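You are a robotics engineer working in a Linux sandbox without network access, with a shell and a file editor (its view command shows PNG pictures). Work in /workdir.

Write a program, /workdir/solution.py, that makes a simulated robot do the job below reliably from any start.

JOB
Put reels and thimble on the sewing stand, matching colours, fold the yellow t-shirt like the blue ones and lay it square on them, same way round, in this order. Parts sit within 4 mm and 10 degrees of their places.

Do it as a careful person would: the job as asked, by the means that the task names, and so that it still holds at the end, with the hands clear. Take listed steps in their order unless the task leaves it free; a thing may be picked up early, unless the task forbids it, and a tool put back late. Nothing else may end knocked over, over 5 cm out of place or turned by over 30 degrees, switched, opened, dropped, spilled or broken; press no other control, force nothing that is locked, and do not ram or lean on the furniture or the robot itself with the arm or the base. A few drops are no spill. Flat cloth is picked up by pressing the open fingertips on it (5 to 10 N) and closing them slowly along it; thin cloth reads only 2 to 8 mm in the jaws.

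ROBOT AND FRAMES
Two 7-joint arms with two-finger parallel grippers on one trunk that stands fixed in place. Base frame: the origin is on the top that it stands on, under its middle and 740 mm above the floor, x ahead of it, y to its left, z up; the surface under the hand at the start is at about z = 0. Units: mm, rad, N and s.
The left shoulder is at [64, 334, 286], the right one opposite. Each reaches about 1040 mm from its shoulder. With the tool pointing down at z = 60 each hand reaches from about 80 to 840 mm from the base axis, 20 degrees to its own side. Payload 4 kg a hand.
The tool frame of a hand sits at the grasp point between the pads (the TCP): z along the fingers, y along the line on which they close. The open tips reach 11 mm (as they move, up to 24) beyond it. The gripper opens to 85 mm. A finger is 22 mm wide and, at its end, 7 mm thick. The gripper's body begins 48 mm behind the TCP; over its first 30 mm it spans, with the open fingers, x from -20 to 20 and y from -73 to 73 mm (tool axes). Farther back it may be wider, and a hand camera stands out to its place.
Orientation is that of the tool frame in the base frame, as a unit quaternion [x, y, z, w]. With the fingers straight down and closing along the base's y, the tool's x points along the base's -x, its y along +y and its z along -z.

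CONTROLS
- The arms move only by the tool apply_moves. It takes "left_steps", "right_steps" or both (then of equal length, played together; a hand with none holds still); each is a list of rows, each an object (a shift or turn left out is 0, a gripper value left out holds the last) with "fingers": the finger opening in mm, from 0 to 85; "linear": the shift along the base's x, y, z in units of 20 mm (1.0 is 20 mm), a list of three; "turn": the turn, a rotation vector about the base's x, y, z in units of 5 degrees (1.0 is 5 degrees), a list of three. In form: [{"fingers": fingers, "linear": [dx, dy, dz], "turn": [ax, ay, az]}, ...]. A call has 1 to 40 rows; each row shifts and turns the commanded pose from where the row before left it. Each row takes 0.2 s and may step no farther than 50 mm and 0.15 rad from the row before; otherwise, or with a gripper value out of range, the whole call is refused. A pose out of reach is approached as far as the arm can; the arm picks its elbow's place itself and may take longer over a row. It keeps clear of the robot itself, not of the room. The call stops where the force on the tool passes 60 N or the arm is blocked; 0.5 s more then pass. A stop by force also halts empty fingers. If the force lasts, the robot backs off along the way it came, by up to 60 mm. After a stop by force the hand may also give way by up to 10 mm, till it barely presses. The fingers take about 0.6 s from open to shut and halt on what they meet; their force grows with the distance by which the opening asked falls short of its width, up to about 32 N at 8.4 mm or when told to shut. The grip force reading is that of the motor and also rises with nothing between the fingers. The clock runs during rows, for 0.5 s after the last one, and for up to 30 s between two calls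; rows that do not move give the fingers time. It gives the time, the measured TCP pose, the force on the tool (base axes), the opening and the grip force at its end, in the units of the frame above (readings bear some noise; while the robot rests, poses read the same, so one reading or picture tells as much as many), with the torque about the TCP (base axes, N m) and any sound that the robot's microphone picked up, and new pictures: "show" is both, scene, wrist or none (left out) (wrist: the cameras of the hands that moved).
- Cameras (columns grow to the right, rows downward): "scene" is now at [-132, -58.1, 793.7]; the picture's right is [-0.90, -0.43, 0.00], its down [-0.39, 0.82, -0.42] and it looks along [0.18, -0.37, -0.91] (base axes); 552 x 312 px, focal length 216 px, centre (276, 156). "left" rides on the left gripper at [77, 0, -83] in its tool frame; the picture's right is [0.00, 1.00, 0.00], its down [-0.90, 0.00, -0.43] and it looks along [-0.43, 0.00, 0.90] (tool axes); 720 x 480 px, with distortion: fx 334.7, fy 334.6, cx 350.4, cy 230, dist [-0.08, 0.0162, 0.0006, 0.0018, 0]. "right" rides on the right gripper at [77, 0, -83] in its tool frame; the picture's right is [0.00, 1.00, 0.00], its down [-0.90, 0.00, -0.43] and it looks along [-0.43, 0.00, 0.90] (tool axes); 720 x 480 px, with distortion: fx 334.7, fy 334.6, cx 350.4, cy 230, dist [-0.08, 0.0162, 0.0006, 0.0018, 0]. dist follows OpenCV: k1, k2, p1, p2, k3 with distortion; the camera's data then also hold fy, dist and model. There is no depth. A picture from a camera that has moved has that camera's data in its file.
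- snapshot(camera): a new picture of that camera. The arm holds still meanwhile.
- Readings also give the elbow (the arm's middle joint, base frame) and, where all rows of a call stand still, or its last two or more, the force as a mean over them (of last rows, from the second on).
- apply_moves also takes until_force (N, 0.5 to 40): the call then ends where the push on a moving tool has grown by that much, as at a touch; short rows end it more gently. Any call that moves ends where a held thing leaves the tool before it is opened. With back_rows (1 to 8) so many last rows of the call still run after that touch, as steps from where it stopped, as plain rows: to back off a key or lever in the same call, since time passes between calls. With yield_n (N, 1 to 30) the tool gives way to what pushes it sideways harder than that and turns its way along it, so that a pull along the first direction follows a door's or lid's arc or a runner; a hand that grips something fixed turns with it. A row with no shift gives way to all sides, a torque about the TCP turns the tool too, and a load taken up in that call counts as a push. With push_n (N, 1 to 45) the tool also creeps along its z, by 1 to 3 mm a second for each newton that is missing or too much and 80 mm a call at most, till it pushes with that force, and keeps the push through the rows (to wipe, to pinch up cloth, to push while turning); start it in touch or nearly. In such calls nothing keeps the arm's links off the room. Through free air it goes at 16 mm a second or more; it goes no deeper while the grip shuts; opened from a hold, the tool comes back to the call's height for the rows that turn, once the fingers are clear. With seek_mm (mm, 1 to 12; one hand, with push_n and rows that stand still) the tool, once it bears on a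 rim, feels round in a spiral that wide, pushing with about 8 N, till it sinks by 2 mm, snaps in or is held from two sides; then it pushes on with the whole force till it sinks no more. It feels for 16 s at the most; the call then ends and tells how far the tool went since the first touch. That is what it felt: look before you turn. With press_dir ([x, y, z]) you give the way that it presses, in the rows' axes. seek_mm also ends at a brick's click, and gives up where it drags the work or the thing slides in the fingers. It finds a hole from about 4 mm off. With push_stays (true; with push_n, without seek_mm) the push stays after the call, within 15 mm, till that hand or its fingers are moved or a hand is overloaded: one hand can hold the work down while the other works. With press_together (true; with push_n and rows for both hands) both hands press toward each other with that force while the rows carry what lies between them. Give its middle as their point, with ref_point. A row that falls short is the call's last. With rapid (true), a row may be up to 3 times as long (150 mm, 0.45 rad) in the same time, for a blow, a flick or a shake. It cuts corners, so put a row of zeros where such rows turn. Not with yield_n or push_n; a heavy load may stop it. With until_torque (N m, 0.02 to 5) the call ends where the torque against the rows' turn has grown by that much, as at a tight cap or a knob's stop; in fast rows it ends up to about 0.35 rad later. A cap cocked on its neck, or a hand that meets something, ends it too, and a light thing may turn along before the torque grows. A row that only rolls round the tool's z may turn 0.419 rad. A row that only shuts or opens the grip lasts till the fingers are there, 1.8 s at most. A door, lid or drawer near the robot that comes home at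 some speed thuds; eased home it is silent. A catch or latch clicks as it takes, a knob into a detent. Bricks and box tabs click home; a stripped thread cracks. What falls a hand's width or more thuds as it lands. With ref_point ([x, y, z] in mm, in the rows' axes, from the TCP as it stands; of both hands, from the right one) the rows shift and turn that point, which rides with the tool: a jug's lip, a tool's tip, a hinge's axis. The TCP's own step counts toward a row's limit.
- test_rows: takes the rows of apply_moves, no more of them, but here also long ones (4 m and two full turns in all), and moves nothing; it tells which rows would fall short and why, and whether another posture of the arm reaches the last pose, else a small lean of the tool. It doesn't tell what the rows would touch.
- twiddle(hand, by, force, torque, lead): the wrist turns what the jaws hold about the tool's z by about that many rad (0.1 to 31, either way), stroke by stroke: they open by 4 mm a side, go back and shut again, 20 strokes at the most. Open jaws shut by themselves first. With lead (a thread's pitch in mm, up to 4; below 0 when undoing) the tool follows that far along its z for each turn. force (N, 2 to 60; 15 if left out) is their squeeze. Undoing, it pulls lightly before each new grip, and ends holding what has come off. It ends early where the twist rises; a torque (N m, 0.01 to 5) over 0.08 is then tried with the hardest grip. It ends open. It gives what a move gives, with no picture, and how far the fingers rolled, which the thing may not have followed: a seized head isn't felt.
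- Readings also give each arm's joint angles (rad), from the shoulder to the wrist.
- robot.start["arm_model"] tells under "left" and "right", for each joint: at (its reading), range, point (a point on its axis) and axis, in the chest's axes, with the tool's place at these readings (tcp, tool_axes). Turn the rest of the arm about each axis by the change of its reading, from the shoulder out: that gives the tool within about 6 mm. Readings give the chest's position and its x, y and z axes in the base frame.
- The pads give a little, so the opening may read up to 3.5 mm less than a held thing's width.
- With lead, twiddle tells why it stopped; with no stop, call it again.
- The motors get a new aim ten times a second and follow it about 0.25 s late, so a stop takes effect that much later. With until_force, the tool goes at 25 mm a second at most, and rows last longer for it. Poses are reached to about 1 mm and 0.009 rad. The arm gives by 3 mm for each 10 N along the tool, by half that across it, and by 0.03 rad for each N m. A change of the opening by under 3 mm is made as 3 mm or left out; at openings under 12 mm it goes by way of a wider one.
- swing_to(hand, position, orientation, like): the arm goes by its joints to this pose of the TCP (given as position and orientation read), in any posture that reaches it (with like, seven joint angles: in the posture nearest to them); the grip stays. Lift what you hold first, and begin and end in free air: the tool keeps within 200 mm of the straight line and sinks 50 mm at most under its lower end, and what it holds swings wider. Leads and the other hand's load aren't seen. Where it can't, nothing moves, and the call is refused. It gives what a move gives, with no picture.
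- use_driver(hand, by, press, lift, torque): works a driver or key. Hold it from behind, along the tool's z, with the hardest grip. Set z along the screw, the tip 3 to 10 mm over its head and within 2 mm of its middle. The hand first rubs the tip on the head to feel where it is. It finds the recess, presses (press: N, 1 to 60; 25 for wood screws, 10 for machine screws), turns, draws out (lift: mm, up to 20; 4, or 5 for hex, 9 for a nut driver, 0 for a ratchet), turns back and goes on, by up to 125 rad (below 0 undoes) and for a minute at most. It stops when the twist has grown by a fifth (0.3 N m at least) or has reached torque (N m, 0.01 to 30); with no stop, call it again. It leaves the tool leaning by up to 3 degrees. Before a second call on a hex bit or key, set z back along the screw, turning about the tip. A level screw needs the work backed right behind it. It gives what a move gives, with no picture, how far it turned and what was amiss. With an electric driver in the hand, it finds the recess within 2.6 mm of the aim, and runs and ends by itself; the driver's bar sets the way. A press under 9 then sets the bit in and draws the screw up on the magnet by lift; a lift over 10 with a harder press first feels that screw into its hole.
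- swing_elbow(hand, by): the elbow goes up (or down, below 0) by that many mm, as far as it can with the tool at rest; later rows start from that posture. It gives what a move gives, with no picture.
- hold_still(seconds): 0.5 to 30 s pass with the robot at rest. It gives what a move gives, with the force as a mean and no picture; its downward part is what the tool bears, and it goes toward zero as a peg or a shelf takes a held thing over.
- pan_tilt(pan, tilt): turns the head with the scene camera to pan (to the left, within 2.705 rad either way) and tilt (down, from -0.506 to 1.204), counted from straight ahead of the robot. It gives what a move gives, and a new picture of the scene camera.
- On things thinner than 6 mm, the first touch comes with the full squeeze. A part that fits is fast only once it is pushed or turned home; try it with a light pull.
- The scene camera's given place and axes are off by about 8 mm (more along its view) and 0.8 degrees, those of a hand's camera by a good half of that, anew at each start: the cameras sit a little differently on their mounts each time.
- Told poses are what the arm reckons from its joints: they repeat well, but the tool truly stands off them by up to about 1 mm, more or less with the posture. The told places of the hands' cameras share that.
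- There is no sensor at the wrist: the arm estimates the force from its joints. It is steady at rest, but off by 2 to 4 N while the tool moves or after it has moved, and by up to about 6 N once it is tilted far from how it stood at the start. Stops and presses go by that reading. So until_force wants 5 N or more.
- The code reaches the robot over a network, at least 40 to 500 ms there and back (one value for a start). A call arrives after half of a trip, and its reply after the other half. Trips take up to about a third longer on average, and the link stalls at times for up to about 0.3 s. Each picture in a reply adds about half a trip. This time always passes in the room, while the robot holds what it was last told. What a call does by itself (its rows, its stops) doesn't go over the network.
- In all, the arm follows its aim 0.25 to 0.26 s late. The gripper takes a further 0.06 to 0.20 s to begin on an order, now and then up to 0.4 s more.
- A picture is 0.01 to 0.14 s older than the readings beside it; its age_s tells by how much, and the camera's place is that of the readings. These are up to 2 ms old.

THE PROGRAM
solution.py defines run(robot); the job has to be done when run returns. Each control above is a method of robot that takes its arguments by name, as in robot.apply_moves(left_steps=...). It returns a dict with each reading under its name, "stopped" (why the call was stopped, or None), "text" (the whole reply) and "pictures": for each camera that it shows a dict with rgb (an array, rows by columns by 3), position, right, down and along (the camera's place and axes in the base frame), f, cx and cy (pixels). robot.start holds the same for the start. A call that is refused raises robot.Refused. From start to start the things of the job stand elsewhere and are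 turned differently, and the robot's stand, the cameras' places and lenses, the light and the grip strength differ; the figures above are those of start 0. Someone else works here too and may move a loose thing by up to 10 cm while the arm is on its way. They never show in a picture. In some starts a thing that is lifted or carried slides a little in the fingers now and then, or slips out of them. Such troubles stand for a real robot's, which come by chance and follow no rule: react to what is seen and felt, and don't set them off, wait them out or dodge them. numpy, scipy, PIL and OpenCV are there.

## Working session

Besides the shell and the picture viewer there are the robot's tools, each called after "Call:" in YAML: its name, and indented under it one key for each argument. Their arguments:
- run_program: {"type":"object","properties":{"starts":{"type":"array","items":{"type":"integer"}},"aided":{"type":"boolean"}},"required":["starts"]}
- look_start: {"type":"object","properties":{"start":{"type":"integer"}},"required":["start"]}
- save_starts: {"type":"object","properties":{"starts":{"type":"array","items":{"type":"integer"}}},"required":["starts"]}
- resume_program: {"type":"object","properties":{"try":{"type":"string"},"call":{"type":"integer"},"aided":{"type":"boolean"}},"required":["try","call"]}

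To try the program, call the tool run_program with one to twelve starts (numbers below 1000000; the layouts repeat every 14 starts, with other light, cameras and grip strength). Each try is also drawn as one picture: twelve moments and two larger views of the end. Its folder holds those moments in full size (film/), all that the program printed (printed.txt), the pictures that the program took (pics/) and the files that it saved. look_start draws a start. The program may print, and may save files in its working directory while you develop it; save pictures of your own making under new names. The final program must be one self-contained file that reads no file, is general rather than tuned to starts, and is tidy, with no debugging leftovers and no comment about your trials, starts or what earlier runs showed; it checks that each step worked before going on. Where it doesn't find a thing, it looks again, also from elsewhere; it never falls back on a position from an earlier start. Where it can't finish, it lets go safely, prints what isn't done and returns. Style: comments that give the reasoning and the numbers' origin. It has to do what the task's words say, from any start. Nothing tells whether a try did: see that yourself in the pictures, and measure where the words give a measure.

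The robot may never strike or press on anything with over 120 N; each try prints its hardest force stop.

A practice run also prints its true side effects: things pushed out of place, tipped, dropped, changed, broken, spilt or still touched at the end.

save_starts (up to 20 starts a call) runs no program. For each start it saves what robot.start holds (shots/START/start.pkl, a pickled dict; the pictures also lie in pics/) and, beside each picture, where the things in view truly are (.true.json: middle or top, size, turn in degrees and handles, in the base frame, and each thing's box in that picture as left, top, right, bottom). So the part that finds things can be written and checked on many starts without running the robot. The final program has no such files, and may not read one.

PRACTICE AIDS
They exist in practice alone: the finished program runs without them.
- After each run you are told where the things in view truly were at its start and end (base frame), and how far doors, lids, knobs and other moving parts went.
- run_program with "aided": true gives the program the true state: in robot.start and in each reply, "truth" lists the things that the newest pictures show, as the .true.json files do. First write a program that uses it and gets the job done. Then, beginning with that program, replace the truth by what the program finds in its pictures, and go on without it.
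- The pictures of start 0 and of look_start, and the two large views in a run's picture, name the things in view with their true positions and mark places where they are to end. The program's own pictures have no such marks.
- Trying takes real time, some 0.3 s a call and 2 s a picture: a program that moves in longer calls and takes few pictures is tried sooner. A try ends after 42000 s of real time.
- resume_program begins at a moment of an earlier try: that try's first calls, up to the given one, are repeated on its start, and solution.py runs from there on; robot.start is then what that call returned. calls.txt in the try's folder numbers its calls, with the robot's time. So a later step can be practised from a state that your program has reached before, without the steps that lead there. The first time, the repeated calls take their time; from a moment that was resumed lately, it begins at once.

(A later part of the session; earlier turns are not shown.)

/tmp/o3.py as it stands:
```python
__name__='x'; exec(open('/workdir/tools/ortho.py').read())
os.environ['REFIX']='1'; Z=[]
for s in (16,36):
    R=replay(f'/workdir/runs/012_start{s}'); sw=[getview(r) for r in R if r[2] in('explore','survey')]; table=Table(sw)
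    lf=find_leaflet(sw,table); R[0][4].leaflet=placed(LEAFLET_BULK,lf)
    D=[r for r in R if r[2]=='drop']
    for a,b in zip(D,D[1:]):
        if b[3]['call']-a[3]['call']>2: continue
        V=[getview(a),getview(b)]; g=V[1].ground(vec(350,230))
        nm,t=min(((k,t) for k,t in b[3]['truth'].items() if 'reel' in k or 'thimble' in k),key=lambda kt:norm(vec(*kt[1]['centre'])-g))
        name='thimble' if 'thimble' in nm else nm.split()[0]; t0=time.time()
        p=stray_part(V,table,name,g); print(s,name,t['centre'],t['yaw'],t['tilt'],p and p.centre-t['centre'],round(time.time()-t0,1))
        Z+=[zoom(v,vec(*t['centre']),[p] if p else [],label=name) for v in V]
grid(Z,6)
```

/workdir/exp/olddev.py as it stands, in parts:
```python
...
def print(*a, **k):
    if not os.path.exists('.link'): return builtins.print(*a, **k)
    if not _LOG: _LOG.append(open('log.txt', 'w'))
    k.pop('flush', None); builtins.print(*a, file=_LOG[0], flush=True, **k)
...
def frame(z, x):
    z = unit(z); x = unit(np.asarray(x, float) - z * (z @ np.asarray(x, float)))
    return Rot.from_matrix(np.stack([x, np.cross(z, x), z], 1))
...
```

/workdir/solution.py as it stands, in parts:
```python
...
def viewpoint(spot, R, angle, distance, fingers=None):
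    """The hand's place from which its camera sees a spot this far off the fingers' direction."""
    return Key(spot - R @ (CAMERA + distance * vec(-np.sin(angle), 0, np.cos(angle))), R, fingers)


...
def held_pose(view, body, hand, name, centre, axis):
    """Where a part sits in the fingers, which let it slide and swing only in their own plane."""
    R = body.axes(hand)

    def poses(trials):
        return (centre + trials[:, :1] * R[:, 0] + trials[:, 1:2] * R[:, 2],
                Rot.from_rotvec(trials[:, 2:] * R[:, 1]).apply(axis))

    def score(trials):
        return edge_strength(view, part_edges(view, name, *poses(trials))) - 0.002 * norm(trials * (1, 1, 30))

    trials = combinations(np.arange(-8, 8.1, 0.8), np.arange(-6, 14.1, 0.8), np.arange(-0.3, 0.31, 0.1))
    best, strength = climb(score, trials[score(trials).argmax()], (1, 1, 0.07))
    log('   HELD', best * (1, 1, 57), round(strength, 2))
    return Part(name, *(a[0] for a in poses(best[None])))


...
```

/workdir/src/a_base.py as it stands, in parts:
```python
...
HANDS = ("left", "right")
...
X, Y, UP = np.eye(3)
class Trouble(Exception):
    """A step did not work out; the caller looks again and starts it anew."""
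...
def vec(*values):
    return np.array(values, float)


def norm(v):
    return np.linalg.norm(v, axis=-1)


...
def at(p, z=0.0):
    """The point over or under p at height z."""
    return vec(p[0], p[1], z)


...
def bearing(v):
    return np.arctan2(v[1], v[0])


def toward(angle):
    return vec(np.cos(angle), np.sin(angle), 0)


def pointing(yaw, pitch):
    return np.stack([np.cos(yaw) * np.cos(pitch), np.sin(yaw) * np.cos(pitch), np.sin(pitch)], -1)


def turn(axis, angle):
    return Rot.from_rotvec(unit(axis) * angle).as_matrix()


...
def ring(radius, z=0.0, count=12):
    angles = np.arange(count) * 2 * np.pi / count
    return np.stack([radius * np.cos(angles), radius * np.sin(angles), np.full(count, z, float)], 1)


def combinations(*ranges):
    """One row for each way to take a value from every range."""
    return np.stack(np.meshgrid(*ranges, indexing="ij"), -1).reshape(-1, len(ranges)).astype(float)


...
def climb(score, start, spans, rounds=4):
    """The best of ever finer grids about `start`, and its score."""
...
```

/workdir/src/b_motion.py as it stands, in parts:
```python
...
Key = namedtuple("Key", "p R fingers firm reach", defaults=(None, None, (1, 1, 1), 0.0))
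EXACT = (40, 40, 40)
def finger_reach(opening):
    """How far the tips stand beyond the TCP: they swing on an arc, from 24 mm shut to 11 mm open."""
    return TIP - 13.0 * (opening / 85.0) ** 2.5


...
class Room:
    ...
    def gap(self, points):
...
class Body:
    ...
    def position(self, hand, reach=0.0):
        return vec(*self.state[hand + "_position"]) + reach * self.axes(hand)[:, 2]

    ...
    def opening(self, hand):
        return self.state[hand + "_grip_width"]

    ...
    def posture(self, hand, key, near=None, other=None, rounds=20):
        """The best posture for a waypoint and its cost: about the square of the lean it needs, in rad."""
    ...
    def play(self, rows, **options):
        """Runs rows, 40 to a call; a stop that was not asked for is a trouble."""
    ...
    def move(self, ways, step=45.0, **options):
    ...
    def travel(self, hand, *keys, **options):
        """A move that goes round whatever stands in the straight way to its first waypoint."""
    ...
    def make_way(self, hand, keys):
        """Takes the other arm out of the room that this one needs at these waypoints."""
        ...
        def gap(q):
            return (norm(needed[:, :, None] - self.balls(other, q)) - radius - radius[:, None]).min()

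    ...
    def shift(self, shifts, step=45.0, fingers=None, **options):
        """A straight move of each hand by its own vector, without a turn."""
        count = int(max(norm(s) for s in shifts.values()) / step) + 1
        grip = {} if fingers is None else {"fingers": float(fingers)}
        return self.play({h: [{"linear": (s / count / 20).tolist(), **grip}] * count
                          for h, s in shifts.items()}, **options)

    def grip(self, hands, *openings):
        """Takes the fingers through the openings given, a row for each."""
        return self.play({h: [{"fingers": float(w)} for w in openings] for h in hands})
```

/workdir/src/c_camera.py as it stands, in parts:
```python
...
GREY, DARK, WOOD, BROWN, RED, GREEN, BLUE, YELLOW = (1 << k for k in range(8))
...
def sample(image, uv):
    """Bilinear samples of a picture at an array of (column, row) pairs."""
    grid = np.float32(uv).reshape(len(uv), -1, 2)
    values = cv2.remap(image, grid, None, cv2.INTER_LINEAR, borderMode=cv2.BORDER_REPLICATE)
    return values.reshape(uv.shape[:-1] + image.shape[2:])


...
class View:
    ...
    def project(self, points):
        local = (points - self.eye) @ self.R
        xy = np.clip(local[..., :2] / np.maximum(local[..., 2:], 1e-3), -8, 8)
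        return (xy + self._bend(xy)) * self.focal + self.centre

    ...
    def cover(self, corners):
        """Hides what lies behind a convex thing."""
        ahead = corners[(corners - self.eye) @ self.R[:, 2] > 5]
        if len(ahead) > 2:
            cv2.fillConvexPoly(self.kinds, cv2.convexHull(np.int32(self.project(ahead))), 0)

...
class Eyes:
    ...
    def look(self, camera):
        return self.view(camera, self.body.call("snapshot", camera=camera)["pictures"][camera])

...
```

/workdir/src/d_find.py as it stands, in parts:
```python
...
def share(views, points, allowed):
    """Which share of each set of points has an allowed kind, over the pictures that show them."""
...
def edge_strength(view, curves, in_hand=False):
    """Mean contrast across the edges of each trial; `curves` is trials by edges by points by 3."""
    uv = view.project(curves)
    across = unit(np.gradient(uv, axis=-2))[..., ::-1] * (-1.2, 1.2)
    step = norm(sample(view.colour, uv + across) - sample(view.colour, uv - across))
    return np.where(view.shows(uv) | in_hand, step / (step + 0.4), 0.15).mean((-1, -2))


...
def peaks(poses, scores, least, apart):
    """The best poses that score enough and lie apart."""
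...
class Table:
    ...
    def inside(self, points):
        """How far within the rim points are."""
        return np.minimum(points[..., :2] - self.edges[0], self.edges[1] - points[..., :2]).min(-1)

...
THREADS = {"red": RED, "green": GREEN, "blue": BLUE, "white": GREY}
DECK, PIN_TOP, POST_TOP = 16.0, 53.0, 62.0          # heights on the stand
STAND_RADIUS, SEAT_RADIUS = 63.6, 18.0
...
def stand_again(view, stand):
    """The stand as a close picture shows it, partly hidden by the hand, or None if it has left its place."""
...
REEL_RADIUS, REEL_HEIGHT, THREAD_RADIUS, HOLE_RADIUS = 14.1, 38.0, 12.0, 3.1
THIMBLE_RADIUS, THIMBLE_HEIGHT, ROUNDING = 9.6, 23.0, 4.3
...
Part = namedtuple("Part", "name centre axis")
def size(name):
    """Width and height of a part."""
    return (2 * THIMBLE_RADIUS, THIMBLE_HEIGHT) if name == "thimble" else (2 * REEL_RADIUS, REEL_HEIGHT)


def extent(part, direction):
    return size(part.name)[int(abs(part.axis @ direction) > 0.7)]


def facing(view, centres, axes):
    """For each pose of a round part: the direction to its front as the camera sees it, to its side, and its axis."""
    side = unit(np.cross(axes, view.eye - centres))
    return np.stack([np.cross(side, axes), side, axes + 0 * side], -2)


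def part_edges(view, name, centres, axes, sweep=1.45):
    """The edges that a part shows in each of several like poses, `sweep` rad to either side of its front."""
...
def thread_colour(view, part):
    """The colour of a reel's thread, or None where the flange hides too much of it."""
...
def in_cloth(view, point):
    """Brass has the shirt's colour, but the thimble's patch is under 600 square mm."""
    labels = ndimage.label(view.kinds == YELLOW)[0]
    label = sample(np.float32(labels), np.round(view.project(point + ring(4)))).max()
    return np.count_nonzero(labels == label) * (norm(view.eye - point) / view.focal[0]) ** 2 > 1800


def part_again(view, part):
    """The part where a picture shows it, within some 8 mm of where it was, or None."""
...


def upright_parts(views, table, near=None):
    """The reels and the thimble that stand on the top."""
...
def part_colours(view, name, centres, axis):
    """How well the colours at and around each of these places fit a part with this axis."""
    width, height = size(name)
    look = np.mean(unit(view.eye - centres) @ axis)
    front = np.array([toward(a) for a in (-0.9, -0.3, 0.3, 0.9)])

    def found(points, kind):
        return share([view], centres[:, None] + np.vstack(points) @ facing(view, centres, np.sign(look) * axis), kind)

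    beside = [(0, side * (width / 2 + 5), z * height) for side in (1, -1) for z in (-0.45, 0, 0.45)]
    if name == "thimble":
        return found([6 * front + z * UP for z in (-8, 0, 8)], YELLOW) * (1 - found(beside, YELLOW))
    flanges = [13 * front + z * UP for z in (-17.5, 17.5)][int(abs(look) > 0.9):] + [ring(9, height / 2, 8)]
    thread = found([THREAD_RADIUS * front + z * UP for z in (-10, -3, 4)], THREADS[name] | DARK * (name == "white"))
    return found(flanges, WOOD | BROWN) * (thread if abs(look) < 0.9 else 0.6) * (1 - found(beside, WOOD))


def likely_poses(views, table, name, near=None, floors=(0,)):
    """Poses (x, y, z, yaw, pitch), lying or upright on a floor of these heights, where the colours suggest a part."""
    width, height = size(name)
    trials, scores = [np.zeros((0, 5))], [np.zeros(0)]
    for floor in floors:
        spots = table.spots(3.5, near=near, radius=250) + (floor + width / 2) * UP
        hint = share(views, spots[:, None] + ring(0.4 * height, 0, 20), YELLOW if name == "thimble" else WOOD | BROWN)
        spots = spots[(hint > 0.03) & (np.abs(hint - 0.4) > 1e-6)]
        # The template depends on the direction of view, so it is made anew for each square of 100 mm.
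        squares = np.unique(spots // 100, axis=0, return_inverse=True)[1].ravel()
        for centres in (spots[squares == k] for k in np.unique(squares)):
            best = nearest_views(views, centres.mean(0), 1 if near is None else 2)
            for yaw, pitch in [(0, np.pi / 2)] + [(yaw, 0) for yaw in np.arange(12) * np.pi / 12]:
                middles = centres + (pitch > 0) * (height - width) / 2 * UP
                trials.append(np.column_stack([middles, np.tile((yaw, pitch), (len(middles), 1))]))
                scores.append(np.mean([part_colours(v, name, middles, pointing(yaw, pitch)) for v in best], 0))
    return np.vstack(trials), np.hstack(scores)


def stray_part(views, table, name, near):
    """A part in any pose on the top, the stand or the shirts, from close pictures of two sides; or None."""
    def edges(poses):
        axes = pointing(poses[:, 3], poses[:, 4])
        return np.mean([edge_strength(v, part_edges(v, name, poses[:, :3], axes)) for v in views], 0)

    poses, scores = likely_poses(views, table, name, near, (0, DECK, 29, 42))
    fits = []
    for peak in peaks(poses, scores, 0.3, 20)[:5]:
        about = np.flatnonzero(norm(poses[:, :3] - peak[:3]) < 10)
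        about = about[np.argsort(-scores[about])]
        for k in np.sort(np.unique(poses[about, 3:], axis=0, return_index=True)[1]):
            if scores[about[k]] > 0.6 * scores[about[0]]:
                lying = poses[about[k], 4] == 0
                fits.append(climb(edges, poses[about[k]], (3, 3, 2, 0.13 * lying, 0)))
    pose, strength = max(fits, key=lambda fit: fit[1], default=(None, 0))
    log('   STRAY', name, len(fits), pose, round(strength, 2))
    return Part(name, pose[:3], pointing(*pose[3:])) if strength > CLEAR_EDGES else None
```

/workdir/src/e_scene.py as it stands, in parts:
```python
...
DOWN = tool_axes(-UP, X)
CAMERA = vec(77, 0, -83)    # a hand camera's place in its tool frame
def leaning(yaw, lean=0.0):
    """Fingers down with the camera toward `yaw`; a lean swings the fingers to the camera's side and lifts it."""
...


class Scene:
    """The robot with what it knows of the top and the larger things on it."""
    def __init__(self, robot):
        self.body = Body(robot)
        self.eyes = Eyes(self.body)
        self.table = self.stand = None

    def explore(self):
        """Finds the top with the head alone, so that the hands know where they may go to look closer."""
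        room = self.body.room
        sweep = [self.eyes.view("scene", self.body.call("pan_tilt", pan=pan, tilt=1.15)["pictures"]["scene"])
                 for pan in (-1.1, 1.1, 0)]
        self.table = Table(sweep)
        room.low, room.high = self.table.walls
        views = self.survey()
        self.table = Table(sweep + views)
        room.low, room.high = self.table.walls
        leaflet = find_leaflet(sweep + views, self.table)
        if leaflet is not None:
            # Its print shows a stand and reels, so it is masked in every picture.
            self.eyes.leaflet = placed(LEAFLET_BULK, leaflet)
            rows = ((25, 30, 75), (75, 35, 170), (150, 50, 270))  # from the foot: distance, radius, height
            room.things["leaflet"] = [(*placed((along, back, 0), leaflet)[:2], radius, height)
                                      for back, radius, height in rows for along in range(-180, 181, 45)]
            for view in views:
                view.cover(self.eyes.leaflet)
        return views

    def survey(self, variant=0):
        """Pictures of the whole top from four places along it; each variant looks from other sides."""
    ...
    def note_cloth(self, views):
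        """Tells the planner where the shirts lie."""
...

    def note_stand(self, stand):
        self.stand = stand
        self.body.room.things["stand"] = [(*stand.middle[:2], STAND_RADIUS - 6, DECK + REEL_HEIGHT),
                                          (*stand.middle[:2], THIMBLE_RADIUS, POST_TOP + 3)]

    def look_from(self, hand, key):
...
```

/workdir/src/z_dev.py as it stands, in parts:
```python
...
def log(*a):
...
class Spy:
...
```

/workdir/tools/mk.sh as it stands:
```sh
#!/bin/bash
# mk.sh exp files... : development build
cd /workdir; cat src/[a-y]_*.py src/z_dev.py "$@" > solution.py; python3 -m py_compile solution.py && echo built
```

View /workdir/pics/m.png

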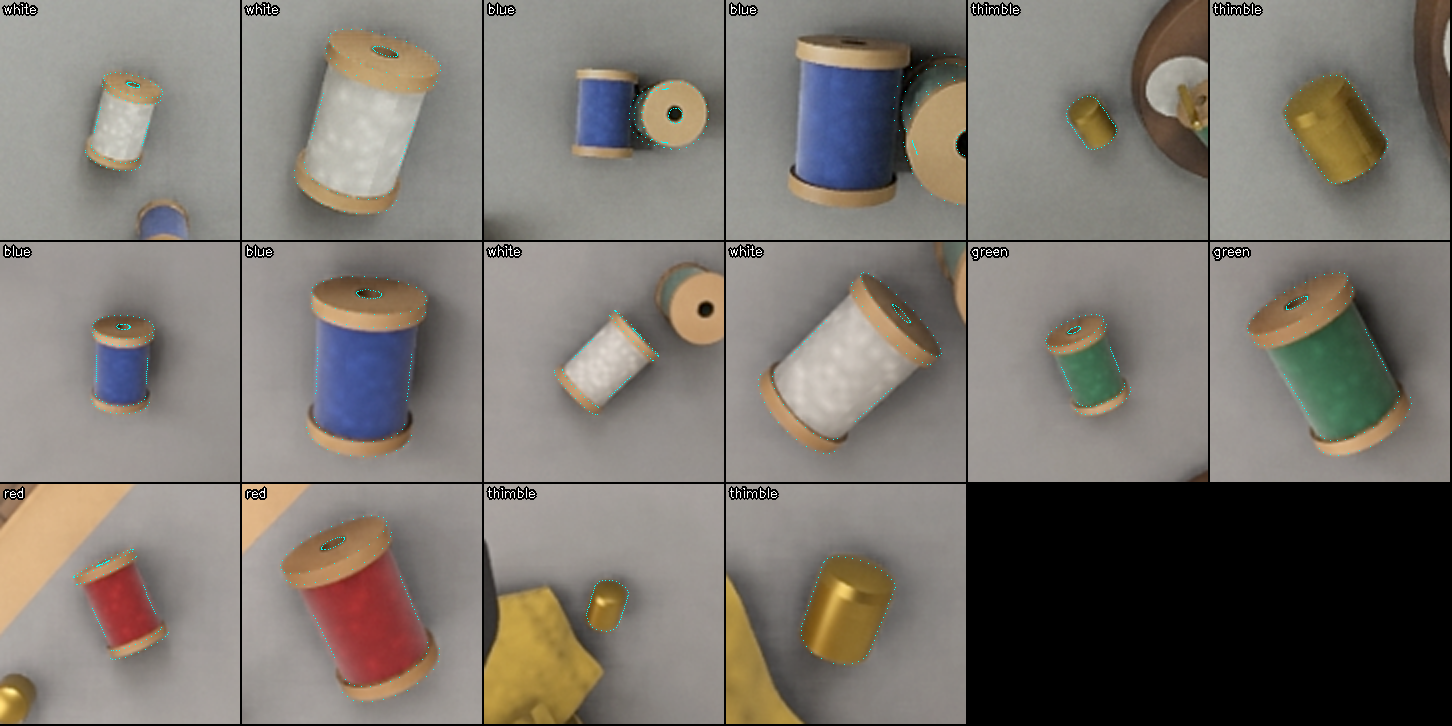

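```bash
cd /workdir && python3 - <<'E'
s=open('src/d_find.py').read()
a=s.index('    flanges = [13 * front'); b=s.index('def likely_poses')
s=s[:a]+'''    thread = found([THREAD_RADIUS * front + z * UP for z in (-10, -3, 4)], THREADS[name] | DARK * (name == "white"))
    flanges = found([13 * front + z * UP for z in (-17.5, 17.5)] + [ring(9, height / 2, 8)], WOOD | BROWN)
    return thread * flanges * (1 - found(beside, WOOD))


'''+s[b:]
a=s.index('def stray_part')
s=s[:a]+'''def stray_part(views, table, name, near):
    """A part in any pose on the top, the stand or the shirts, from close pictures of two sides; or None."""
    def edges(poses):
        axes = pointing(poses[:, 3], poses[:, 4])
        return np.mean([edge_strength(v, part_edges(v, name, poses[:, :3], axes)) for v in views], 0)

    poses, scores = likely_poses(views, table, name, near, (0, DECK, 29, 42))
    best, most = None, 0.32
    for peak in peaks(poses, scores, 0.3, 20)[:5]:
        about = np.flatnonzero(norm(poses[:, :3] - peak[:3]) < 10)
        about = about[np.argsort(-scores[about])]
        for k in about[np.sort(np.unique(poses[about, 3:], axis=0, return_index=True)[1])]:
            if scores[k] > 0.6 * scores[about[0]]:
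                pose, strength = climb(edges, poses[k], (3, 3, 2, 0.13 * (poses[k, 4] == 0), 0))
                part = Part(name, pose[:3], pointing(*pose[3:]))
                if strength > most and (not in_cloth(views[0], part.centre) if name == "thimble"
                                        else name in [thread_colour(v, part) for v in views]):
                    best, most = part, strength
    return best
'''
open('src/d_find.py','w').write(s)
E
cat > src/f_parts.py <<'E'


# ---------------------------------------------------------------- reels and thimble

YAWS = np.arange(16) * np.pi / 8
LEANS = (0, 0.2, 0.4, 0.55, 0.7)    # close to its own foot an arm can only come in leaning
# A quarter turn that starts at this lean keeps both camera and wrist 30 mm over the top.
TIPPING_LEAN = -0.6
CARRY = POST_TOP + 22               # height of a carried part's foot; it may slide 20 mm in the fingers


def grip_reach(height, lean):
    """How far beyond the TCP a part's middle sits when the 22 mm wide fingertips stay 2.5 mm over its foot."""
    return finger_reach(25) - (height / 2 - 2.5 - 11 * np.sin(abs(lean))) / np.cos(lean)


def viewpoint(spot, R, angle, distance, fingers=None):
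    """The hand's place from which its camera sees a spot this far off the fingers' direction."""
    return Key(spot - R @ (CAMERA + distance * vec(-np.sin(angle), 0, np.cos(angle))), R, fingers)


def cheapest(options):
    return min(options, key=lambda option: option[0])


def grip_cost(body, hand, key):
    """How awkward a grip is for the arm, and for the open fingers between other things."""
    q, cost = body.posture(hand, key, rounds=6)
    pads = key.p + np.outer((0.5, -0.5), (key.fingers + 8) * key.R[:, 1])
    return cost + 0.01 * q[6] ** 2 + 0.005 * (np.maximum(22 - body.room.gap(pads), 0) ** 2).sum()


def best_yaw(body, hand, centre, lean, reach, fingers):
    """The cost of the easiest way round to hold a round part at a place, and that grip."""
    keys = [Key(centre, leaning(yaw, lean), fingers, EXACT, reach) for yaw in YAWS]
    return cheapest((grip_cost(body, hand, key), key) for key in keys)


def held_pose(view, R, part):
    """Where a part sits in the fingers, which let it slide and swing only in their own plane."""
    def poses(trials):
        return (part.centre + trials[:, :1] * R[:, 0] + trials[:, 1:2] * R[:, 2],
                Rot.from_rotvec(trials[:, 2:] * R[:, 1]).apply(part.axis))

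    def score(trials):
        doubt = 0.012 if part.name == "thimble" else 0.002  # the gleam on brass has edges of its own
        return (edge_strength(view, part_edges(view, part.name, *poses(trials), 0.9), True)
                - doubt * np.minimum(norm(trials * (1, 1, 30)), 12))

    trials = combinations(np.arange(-8, 8.1, 0.7), np.arange(-4, 18.1, 0.7), np.arange(-0.36, 0.37, 0.06))
    best = climb(score, trials[score(trials).argmax()], (1, 1, 0.07))[0]
    return Part(part.name, *(a[0] for a in poses(best[None])))


class Sewing:
    """Puts each reel on the pin of its colour, then the thimble on the post."""

    def __init__(self, scene, views):
        self.scene, self.body, self.table = scene, scene.body, scene.table
        self.parts, self.lost, self.hand = {}, {}, None
        self.note(views)

    # ---- knowing where things are

    def note(self, views):
        self.scene.note_cloth(views)
        self.stand = find_stand(views, self.table)
        found = [p for p in upright_parts(views, self.table)
                 if self.stand and norm(at(p.centre - self.stand.middle)) > STAND_RADIUS + 8]
        self.parts = {p.name: p for p in found if p.name != "reel"}
        # A reel seen only from above takes a name that is left over, till a closer look tells.
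        self.parts.update((name, p._replace(name=name)) for name, p in zip(
            [name for name in THREADS if name not in self.parts], [p for p in found if p.name == "reel"]))

    def note_room(self, wanted=None):
        things = [(*p.centre[:2], size(p.name)[0] / 2, size(p.name)[1]) for p in self.parts.values() if p.name != wanted]
        things += [(*seat[:2], REEL_RADIUS, DECK + REEL_HEIGHT) for seat in self.stand.seats.values()]
        things += [(*self.stand.middle[:2], r, z) for r, z in ((STAND_RADIUS, DECK), (THIMBLE_RADIUS, POST_TOP + 5))]
        self.body.room.things["sewing"] = things

    def goal(self, name):
        """The middle of a part in its place; the thimble hangs on the post 6 mm under the post's top."""
        if name == "thimble":
            return at(self.stand.middle, POST_TOP - 6)
        return self.stand.seats[name] + REEL_HEIGHT / 2 * UP

    def look_at(self, spot, yaws=YAWS, slant=0.25, distance=260):
        """A picture of a spot from the easiest of several sides, `slant` rad off the vertical."""
        hand = min(HANDS, key=lambda h: norm(self.body.arm[h].shoulder - spot))
        keys = [viewpoint(spot, leaning(yaw + back * np.pi, angle - (1 - 2 * back) * slant), angle, distance, 85)
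                for yaw in yaws for back, angle in ((0, 0.45), (1, 0.15))]
        key = min(keys, key=lambda key: grip_cost(self.body, hand, key))
        self.body.make_way(hand, [key])
        return self.scene.look_from(hand, key)

    def find_stand(self):
        view = self.look_at(self.stand.middle)
        self.stand = find_stand([view], self.table, self.stand.middle)
        if not self.stand:
            raise Trouble("the stand is not where it was")
        return view

    def missing(self):
        """The parts that a fresh picture does not show in their places."""
        view, names = self.find_stand(), []
        for name in (*THREADS, "thimble"):
            part = part_again(view, Part(name, self.goal(name), UP))
            top, kind = (ring(6, 8), YELLOW | DARK) if name == "thimble" else (ring(9, REEL_HEIGHT / 2), WOOD | BROWN)
            if not part or norm(part.centre - self.goal(name)) > 4 or share([view], part.centre + top, kind) < 0.7:
                names.append(name)
        return names

    def search(self, name, variant):
        """Finds a part anew in whatever pose it lies: about where it was lost, else anywhere on the top."""
        def spots():
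            if name in self.lost:
                yield self.lost.pop(name)
            yield from peaks(*likely_poses(self.scene.survey(variant), self.table, name), 0.2, 150)[:3]

        for spot in spots():
            views = [self.look_at(at(spot, 15), [variant + yaw], 0.35, 270) for yaw in (0, np.pi)]
            part = stray_part(views, self.table, name, spot)
            if part:
                return self.way_round(part) if name == "thimble" else part
        raise Trouble(f"the {name} part is not to be seen")

    def way_round(self, thimble):
        """Points the thimble's axis to its dome: the other end shows its dark inside."""
        def light(end):
            spot = thimble.centre + THIMBLE_HEIGHT / 2 * end
            view = self.look_at(spot, *((YAWS, 0.2) if end[2] > 0.7 else ([bearing(end)], 0.75)), 200)
            disc = spot + np.vstack([ring(2), ring(5)]) @ facing(view, spot, end)
            log('   LIGHT', end, np.percentile(sample(view.colour, view.project(disc))[:, 2], (10, 50, 90)) * 10)
            return np.median(sample(view.colour, view.project(disc))[:, 2])

        other = -1.0 if thimble.axis[2] > 0.7 else light(-thimble.axis)
        return thimble._replace(axis=thimble.axis * np.sign(light(thimble.axis) - other))

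    # ---- handling

    def pick(self, part, take):
        """Takes a part up after a last look from just above; gives it as it sits in the tool frame."""
        body, hand = self.body, self.hand
        view = self.scene.look_from(hand, take._replace(p=take.p + 70 * UP), take._replace(p=take.p + 45 * UP))
        seen = part_again(view, part)
        if not seen or (part.name in THREADS and thread_colour(view, seen) not in (None, part.name)):
            raise Trouble(f"the {part.name} part is not where it was")
        way = seen.centre - body.position(hand, take.reach)
        body.shift({hand: at(way)})
        body.shift({hand: way[2] * UP}, step=5, until_force=10)
        width, R = extent(part, take.R[:, 1]), body.axes(hand)
        if norm(body.position(hand, take.reach) - seen.centre) > 5:
            raise Trouble("the fingers met something on their way down")
        body.grip([hand], width - 10)
        if abs(body.opening(hand) + 2 - width) > 4:  # the pads give by about 2 mm
            raise Trouble(f"the {part.name} part is not in the fingers")
        held = Part(part.name, (seen.centre - body.position(hand)) @ R * (1, 0, 1), part.axis @ R)
        self.origin = Key(body.position(hand), R, take.fingers, EXACT)
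        body.shift({hand: (CARRY + extent(part, UP) / 2 - seen.centre[2]) * UP}, step=30)
        return held

    def set_down(self, put):
        body, hand = self.body, self.hand
        over = put._replace(fingers=None)
        body.travel(hand, over._replace(p=put.p + CARRY * UP), over._replace(p=put.p + 22 * UP))
        body.shift({hand: (put.p - body.position(hand, put.reach))[2] * UP}, step=4, until_force=7)
        self.let_go(put.fingers)

    def let_go(self, opening):
        body, hand = self.body, self.hand
        body.grip([hand], min(body.opening(hand) + 5, 85), opening)
        self.origin = None
        body.shift({hand: max(140 - body.position(hand)[2], 1) * UP}, step=25)

    def tip(self, part):
        """Turns a fallen part toward upright by a quarter; from a cramped place it is only moved into the open."""
        body, plans = self.body, []
        for hand in HANDS:
            for quarter, yaw in enumerate(bearing(part.axis) + YAWS[::4]):
                turns = part.axis[2] < -0.7 or quarter == 0 or (quarter == 2 and part.name in THREADS)
                for lean in LEANS + (TIPPING_LEAN,) * turns:
                    R = leaning(yaw, lean)
                    take = Key(part.centre, R, extent(part, R[:, 1]) + 14, EXACT, grip_reach(extent(part, UP), lean))
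                    plans.append((grip_cost(body, hand, take) + (lean >= 0) * (1 + lean), hand, lean, quarter, take))
        _, self.hand, lean, quarter, take = cheapest(plans)
        spot = self.scene.open_spot(self.hand, part.centre)
        if lean == TIPPING_LEAN:
            height = sum(size(part.name)) - extent(part, UP)
            take = take._replace(reach=max(take.reach, grip_reach(height, lean + np.pi / 2)))
            put = best_yaw(body, self.hand, at(spot, height / 2), lean + np.pi / 2, take.reach, take.fingers)[1]
        else:
            put = best_yaw(body, self.hand, at(spot, extent(part, UP) / 2), TIPPING_LEAN, take.reach, take.fingers)[1]
            put = put._replace(R=leaning(bearing(put.R[:, 0]) + quarter * np.pi / 2, lean))
        body.make_way(self.hand, [take, put])
        self.pick(part, take)
        self.set_down(put)

    def seat(self, part):
        """Takes an upright part to its place."""
        body, (width, height), plans = self.body, size(part.name), []
        for lean in LEANS:
            for hand in sorted(HANDS, key=lambda h: norm(body.arm[h].shoulder - self.stand.middle)):
                if not plans or cheapest(plans)[0] > 0.25 + 3 * lean ** 2:
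                    cost, take = best_yaw(body, hand, part.centre, lean, grip_reach(height, lean), width + 22)
                    more, put = best_yaw(body, hand, self.goal(part.name), lean, take.reach, width + 12)
                    plans.append((cost + more + 3 * lean ** 2, hand, take, put))
        _, self.hand, take, put = cheapest(plans)
        body.make_way(self.hand, [take, put])
        held = self.pick(part, take)
        body.travel(self.hand, put._replace(p=at(put.p, CARRY + height / 2), fingers=None))
        for _ in range(4):
            held, home = self.insert(held)
            if home:
                return self.let_go(put.fingers)
            body.shift({self.hand: 15 * UP})
        raise Trouble(f"the {part.name} part does not go onto its place")

    def insert(self, held):
        """One go from just over the place.  Part and stand are measured in one picture, so its errors cancel."""
        body, hand, name = self.body, self.hand, held.name
        view, tcp, R = self.scene.eyes.look(hand), body.position(hand), body.axes(hand)
        (width, height), top = size(name), POST_TOP if name == "thimble" else PIN_TOP
        part = held_pose(view, R, Part(name, tcp + R @ held.centre, R @ held.axis))
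        held = Part(name, (part.centre - tcp) @ R, part.axis @ R)
        view.cover(part.centre + np.vstack([ring(width / 2 + 1, z) for z in (-height / 2, height)]))
        stand = stand_again(view, self.stand)
        if not stand or body.opening(hand) < width - 6:
            raise Trouble("the stand has moved, or the part has left the fingers")
        self.stand, depth = stand, top + height / 2 - self.goal(name)[2]

        def way():
            return self.goal(name) - body.position(hand) - body.axes(hand) @ held.centre

        R = Rot.from_rotvec(np.cross(part.axis, UP)).as_matrix() @ R
        body.move({hand: Key(self.goal(name) + (depth + 5) * UP - R @ held.centre, R, None, EXACT)}, step=15)
        body.shift({hand: at(way())})
        body.shift({hand: (way()[2] - 1) * UP}, step=4, until_force=7)
        log('   DOWN', way())
        if -way()[2] > depth / 2:
            body.play({hand: [{}] * 2}, push_n=9, seek_mm=4, press_dir=[0, 0, -1])
            log('   SEEK', way())
        return held, -way()[2] < depth / 2  # from half way on it can only slide home

    def back_off(self):
        """After a trouble: a part that is still held goes back to where it was taken from."""
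        if self.origin and self.body.opening(self.hand) > self.squeeze + 3:
            self.set_down(self.origin)
        else:
            self.let_go(max(self.body.opening(self.hand) + 12, 40))

    def run(self, rounds=8):
        """Gives the parts that are not in their places at the end."""
        names = [*THREADS, "thimble"]
        for variant in range(1, rounds + 1):
            for name in names:
                try:
                    self.note_room(name)
                    part = self.parts.pop(name, None) or self.search(name, variant)
                    for _ in range(3):
                        if part.axis[2] < 0.7:
                            self.tip(part)
                            self.lost[name] = self.body.position(self.hand)
                            part = self.search(name, variant)
                    self.seat(part)
                except Trouble as trouble:
                    log('   TROUBLE', name, trouble)
                    self.back_off()
                    self.lost[name] = self.body.position(self.hand)
            names = self.missing()
            if not names:
                break
        return names
E
python3 /tmp/o3.py
```

```text
16 white [377.0, -445.0, 13.0] 52.0 90 [ 0.7 -0.6  0.6] 8.5
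16 blue [274.0, -430.0, 13.0] 130.0 90 [-1.5  1.6 -1.9] 4.2
16 thimble [198.0, -545.0, 10.0] 80.0 88 [-2.4  1.5 -3.7] 5.1
36 blue [246.0, -528.0, 13.0] 176.0 90 [ 0.2 -0.2  0.1] 3.6
36 white [284.0, -697.0, 13.0] 1.0 90 [ 0.1 -0.4  0.4] 6.0
36 green [189.0, -758.0, 13.0] -131.0 90 [-0.1  0.7 -0.9] 4.0
36 red [385.0, -612.0, 13.0] 68.0 90 [ 0.4 -0.2  1.9] 4.8
36 thimble [270.0, -421.0, 10.0] -136.0 88 [-3.6  2.2 -3.1] 6.1
```

```bash
cd /workdir && python3 - <<'E'
s=open('src/f_parts.py').read()
a=s.index('    def __init__(self, scene, views):'); b=s.index('    def note_room')
s=s[:a]+'''    def __init__(self, scene, views):
        self.scene, self.body, self.table = scene, scene.body, scene.table
        self.stand = find_stand(views, self.table)
        found = [p for p in upright_parts(views, self.table)
                 if self.stand and norm(at(p.centre - self.stand.middle)) > STAND_RADIUS + 8]
        self.parts = {p.name: p for p in found if p.name != "reel"}
        # A reel seen only from above takes a name that is left over, till a closer look tells.
        self.parts.update((name, p._replace(name=name)) for name, p in zip(
            [name for name in THREADS if name not in self.parts], [p for p in found if p.name == "reel"]))
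        self.lost = {}
        self.hand = self.origin = self.width = None

    # ---- knowing where things are

'''+s[b:]
a=s.index('    def find_stand(self)'); b=s.index('        for name in (*THREADS, "thimble"):')
s=s[:a]+'''    def missing(self, variant):
        """Finds the stand anew and gives the parts that are not in their places on it."""
        self.stand = self.stand or find_stand(self.scene.survey(variant), self.table)
        if self.stand:
            view = self.look_at(self.stand.middle)
            self.stand = find_stand([view], self.table, self.stand.middle)
        if not self.stand:
            raise Trouble("the stand is not to be seen")
        self.note_room()
        names = []
'''+s[b:]
s=s.replace('''        width, R = extent(part, take.R[:, 1]), body.axes(hand)
''','''        self.width, R = extent(part, take.R[:, 1]), body.axes(hand)
''').replace('''        body.grip([hand], width - 10)
        if abs(body.opening(hand) + 2 - width) > 4:  # the pads give by about 2 mm
''','''        body.grip([hand], self.width - 10)
        if not self.holding():
''').replace('''    def pick(self''','''    def holding(self):
        return abs(self.body.opening(self.hand) + 2 - self.width) < 4  # the pads give by about 2 mm

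    def pick(self''').replace('''        if not stand or body.opening(hand) < width - 6:
            raise Trouble("the stand has moved, or the part has left the fingers")
''','''        if not stand or not self.holding() or (name in THREADS and thread_colour(view, part) not in (None, name)):
            raise Trouble(f"the stand has moved, or the fingers do not hold the {name} part")
''')
s=s.replace('''        view.cover(part.centre + np.vstack([ring(width / 2 + 1, z) for z in (-height / 2, height)]))
        stand = stand_again(view, self.stand)
        if not stand or not self.holding() or (name in THREADS and thread_colour(view, part) not in (None, name)):
            raise Trouble(f"the stand has moved, or the fingers do not hold the {name} part")
''','''        if not self.holding() or (name in THREADS and thread_colour(view, part) not in (None, name)):
            raise Trouble(f"the fingers do not hold the {name} part")
        view.cover(part.centre + np.vstack([ring(width / 2 + 1, z) for z in (-height / 2, height)]))
        stand = stand_again(view, self.stand)
        if not stand:
            raise Trouble("the stand is not where it was")
''').replace("if -way()[2] > depth / 2:\n","if -way()[2] > depth / 2 and self.holding():\n")
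a=s.index('    def back_off')
s=s[:a]+'''    def fetch(self, name, variant):
        """One step for a part: onto the stand if it is upright, else toward upright."""
        self.note_room(name)
        part = self.parts.pop(name, None) or self.search(name, variant)
        try:
            (self.seat if part.axis[2] > 0.7 else self.tip)(part)
        except Trouble:
            if self.origin and self.holding():
                self.set_down(self.origin)
            else:
                self.let_go(self.body.opening(self.hand))
            raise
        finally:
            self.lost[name] = self.body.position(self.hand)
        return part.axis[2] > 0.7

    def run(self):
        """Gives the parts that are not in their places at the end."""
        names, sure = [*THREADS, "thimble"], self.stand is not None
        tries = dict.fromkeys(names, 0)
        for step in range(30):
            try:
                if not sure or not names:
                    names, sure = self.missing(step), True
                name = next((name for name in names if tries[name] < 7), None)
                if not name:
                    break
                tries[name] += 1
                if self.fetch(name, tries[name]):
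                    names.remove(name)
            except Trouble as trouble:
                log('   TROUBLE', trouble)
                sure = False
        return names
'''
open('src/f_parts.py','w').write(s)
s=open('src/e_scene.py').read()
a=s.index('    def note_stand')
s=s[:a]+'''    def open_spot(self, hand, near):
        """A place on the bare top, in easy reach of a hand and not far from a point."""
        spots = self.table.spots(20)
        free = np.minimum(self.body.room.gap(spots), self.table.inside(spots) + 30)
        stretch = np.abs(norm(spots - at(self.body.arm[hand].shoulder)) - 420)
        return spots[np.argmin(0.3 * stretch + 0.05 * norm(spots - near) - np.minimum(free, 110))]

    def look_from(self, hand, *keys):
        return self.eyes.view(hand, self.body.travel(hand, *keys, show="wrist")["pictures"][hand])
'''
s=s.replace('self.table = self.stand = None','self.table = None').replace('''                view.cover(self.eyes.leaflet)
        return views''','''                view.cover(self.eyes.leaflet)
        self.note_cloth(views)
        return views''')
open('src/e_scene.py','w').write(s)
E
cat > exp/r2.py <<'E'

def true(name):
    t = SPY.truth['brass thimble' if name == 'thimble' else 'sewing stand' if name == 'stand' else name + ' thread reel']; return vec(*t['centre']), t
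def run(robot):
    global EYES
    sc = Scene(Spy(robot)); b = sc.body; EYES = sc.eyes
    n = int(os.getcwd().split('start')[-1]) // 14
    sw = Sewing(sc, sc.explore()); pick = sw.pick; search = sw.search; drops = {0: [], 1: ['thimble', 'white'], 2: ['thimble', 'red'], 3: ['thimble']}[min(n, 3)]
    def pick2(part, take):
        held = pick(part, take); h = sw.hand
        if part.name in drops:
            drops.remove(part.name)
            if n == 2: b.travel(h, Key(at(sw.stand.middle + (25, 25, 0), 105), b.axes(h)))
            b.move({h: Key(b.position(h), turn(take.R[:, 1], -0.3) @ b.axes(h))}); b.grip([h], 60); raise Trouble('test drop')
        return held
    flips = [1] * (n == 3)
    def search2(name, variant):
        p = search(name, variant); c, t = true(name); log('   FOUND', name, c, p.centre - c, p.axis, t['yaw'], t['tilt'])
        if flips and name == 'thimble' and p.axis[2] < .5 and abs(p.axis[2]) < .5: flips.pop(); p = p._replace(axis=-p.axis)
        return p
    sw.pick = pick2; sw.search = search2
    left = sw.run(); c, t = true('stand')
    ang = {'green': 45, 'blue': 135, 'red': 225, 'white': 315}
    print('t', round(SPY.t), 'left', left, [(round(norm(at(true(k)[0] - c) - (43 * toward(np.radians(t['yaw'] + ang[k])) if k in ang else 0))), round(true(k)[0][2]), true(k)[1]['tilt']) for k in (*THREADS, 'thimble')])
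E
tools/mk.sh exp/r2.py
```

```text
built
```

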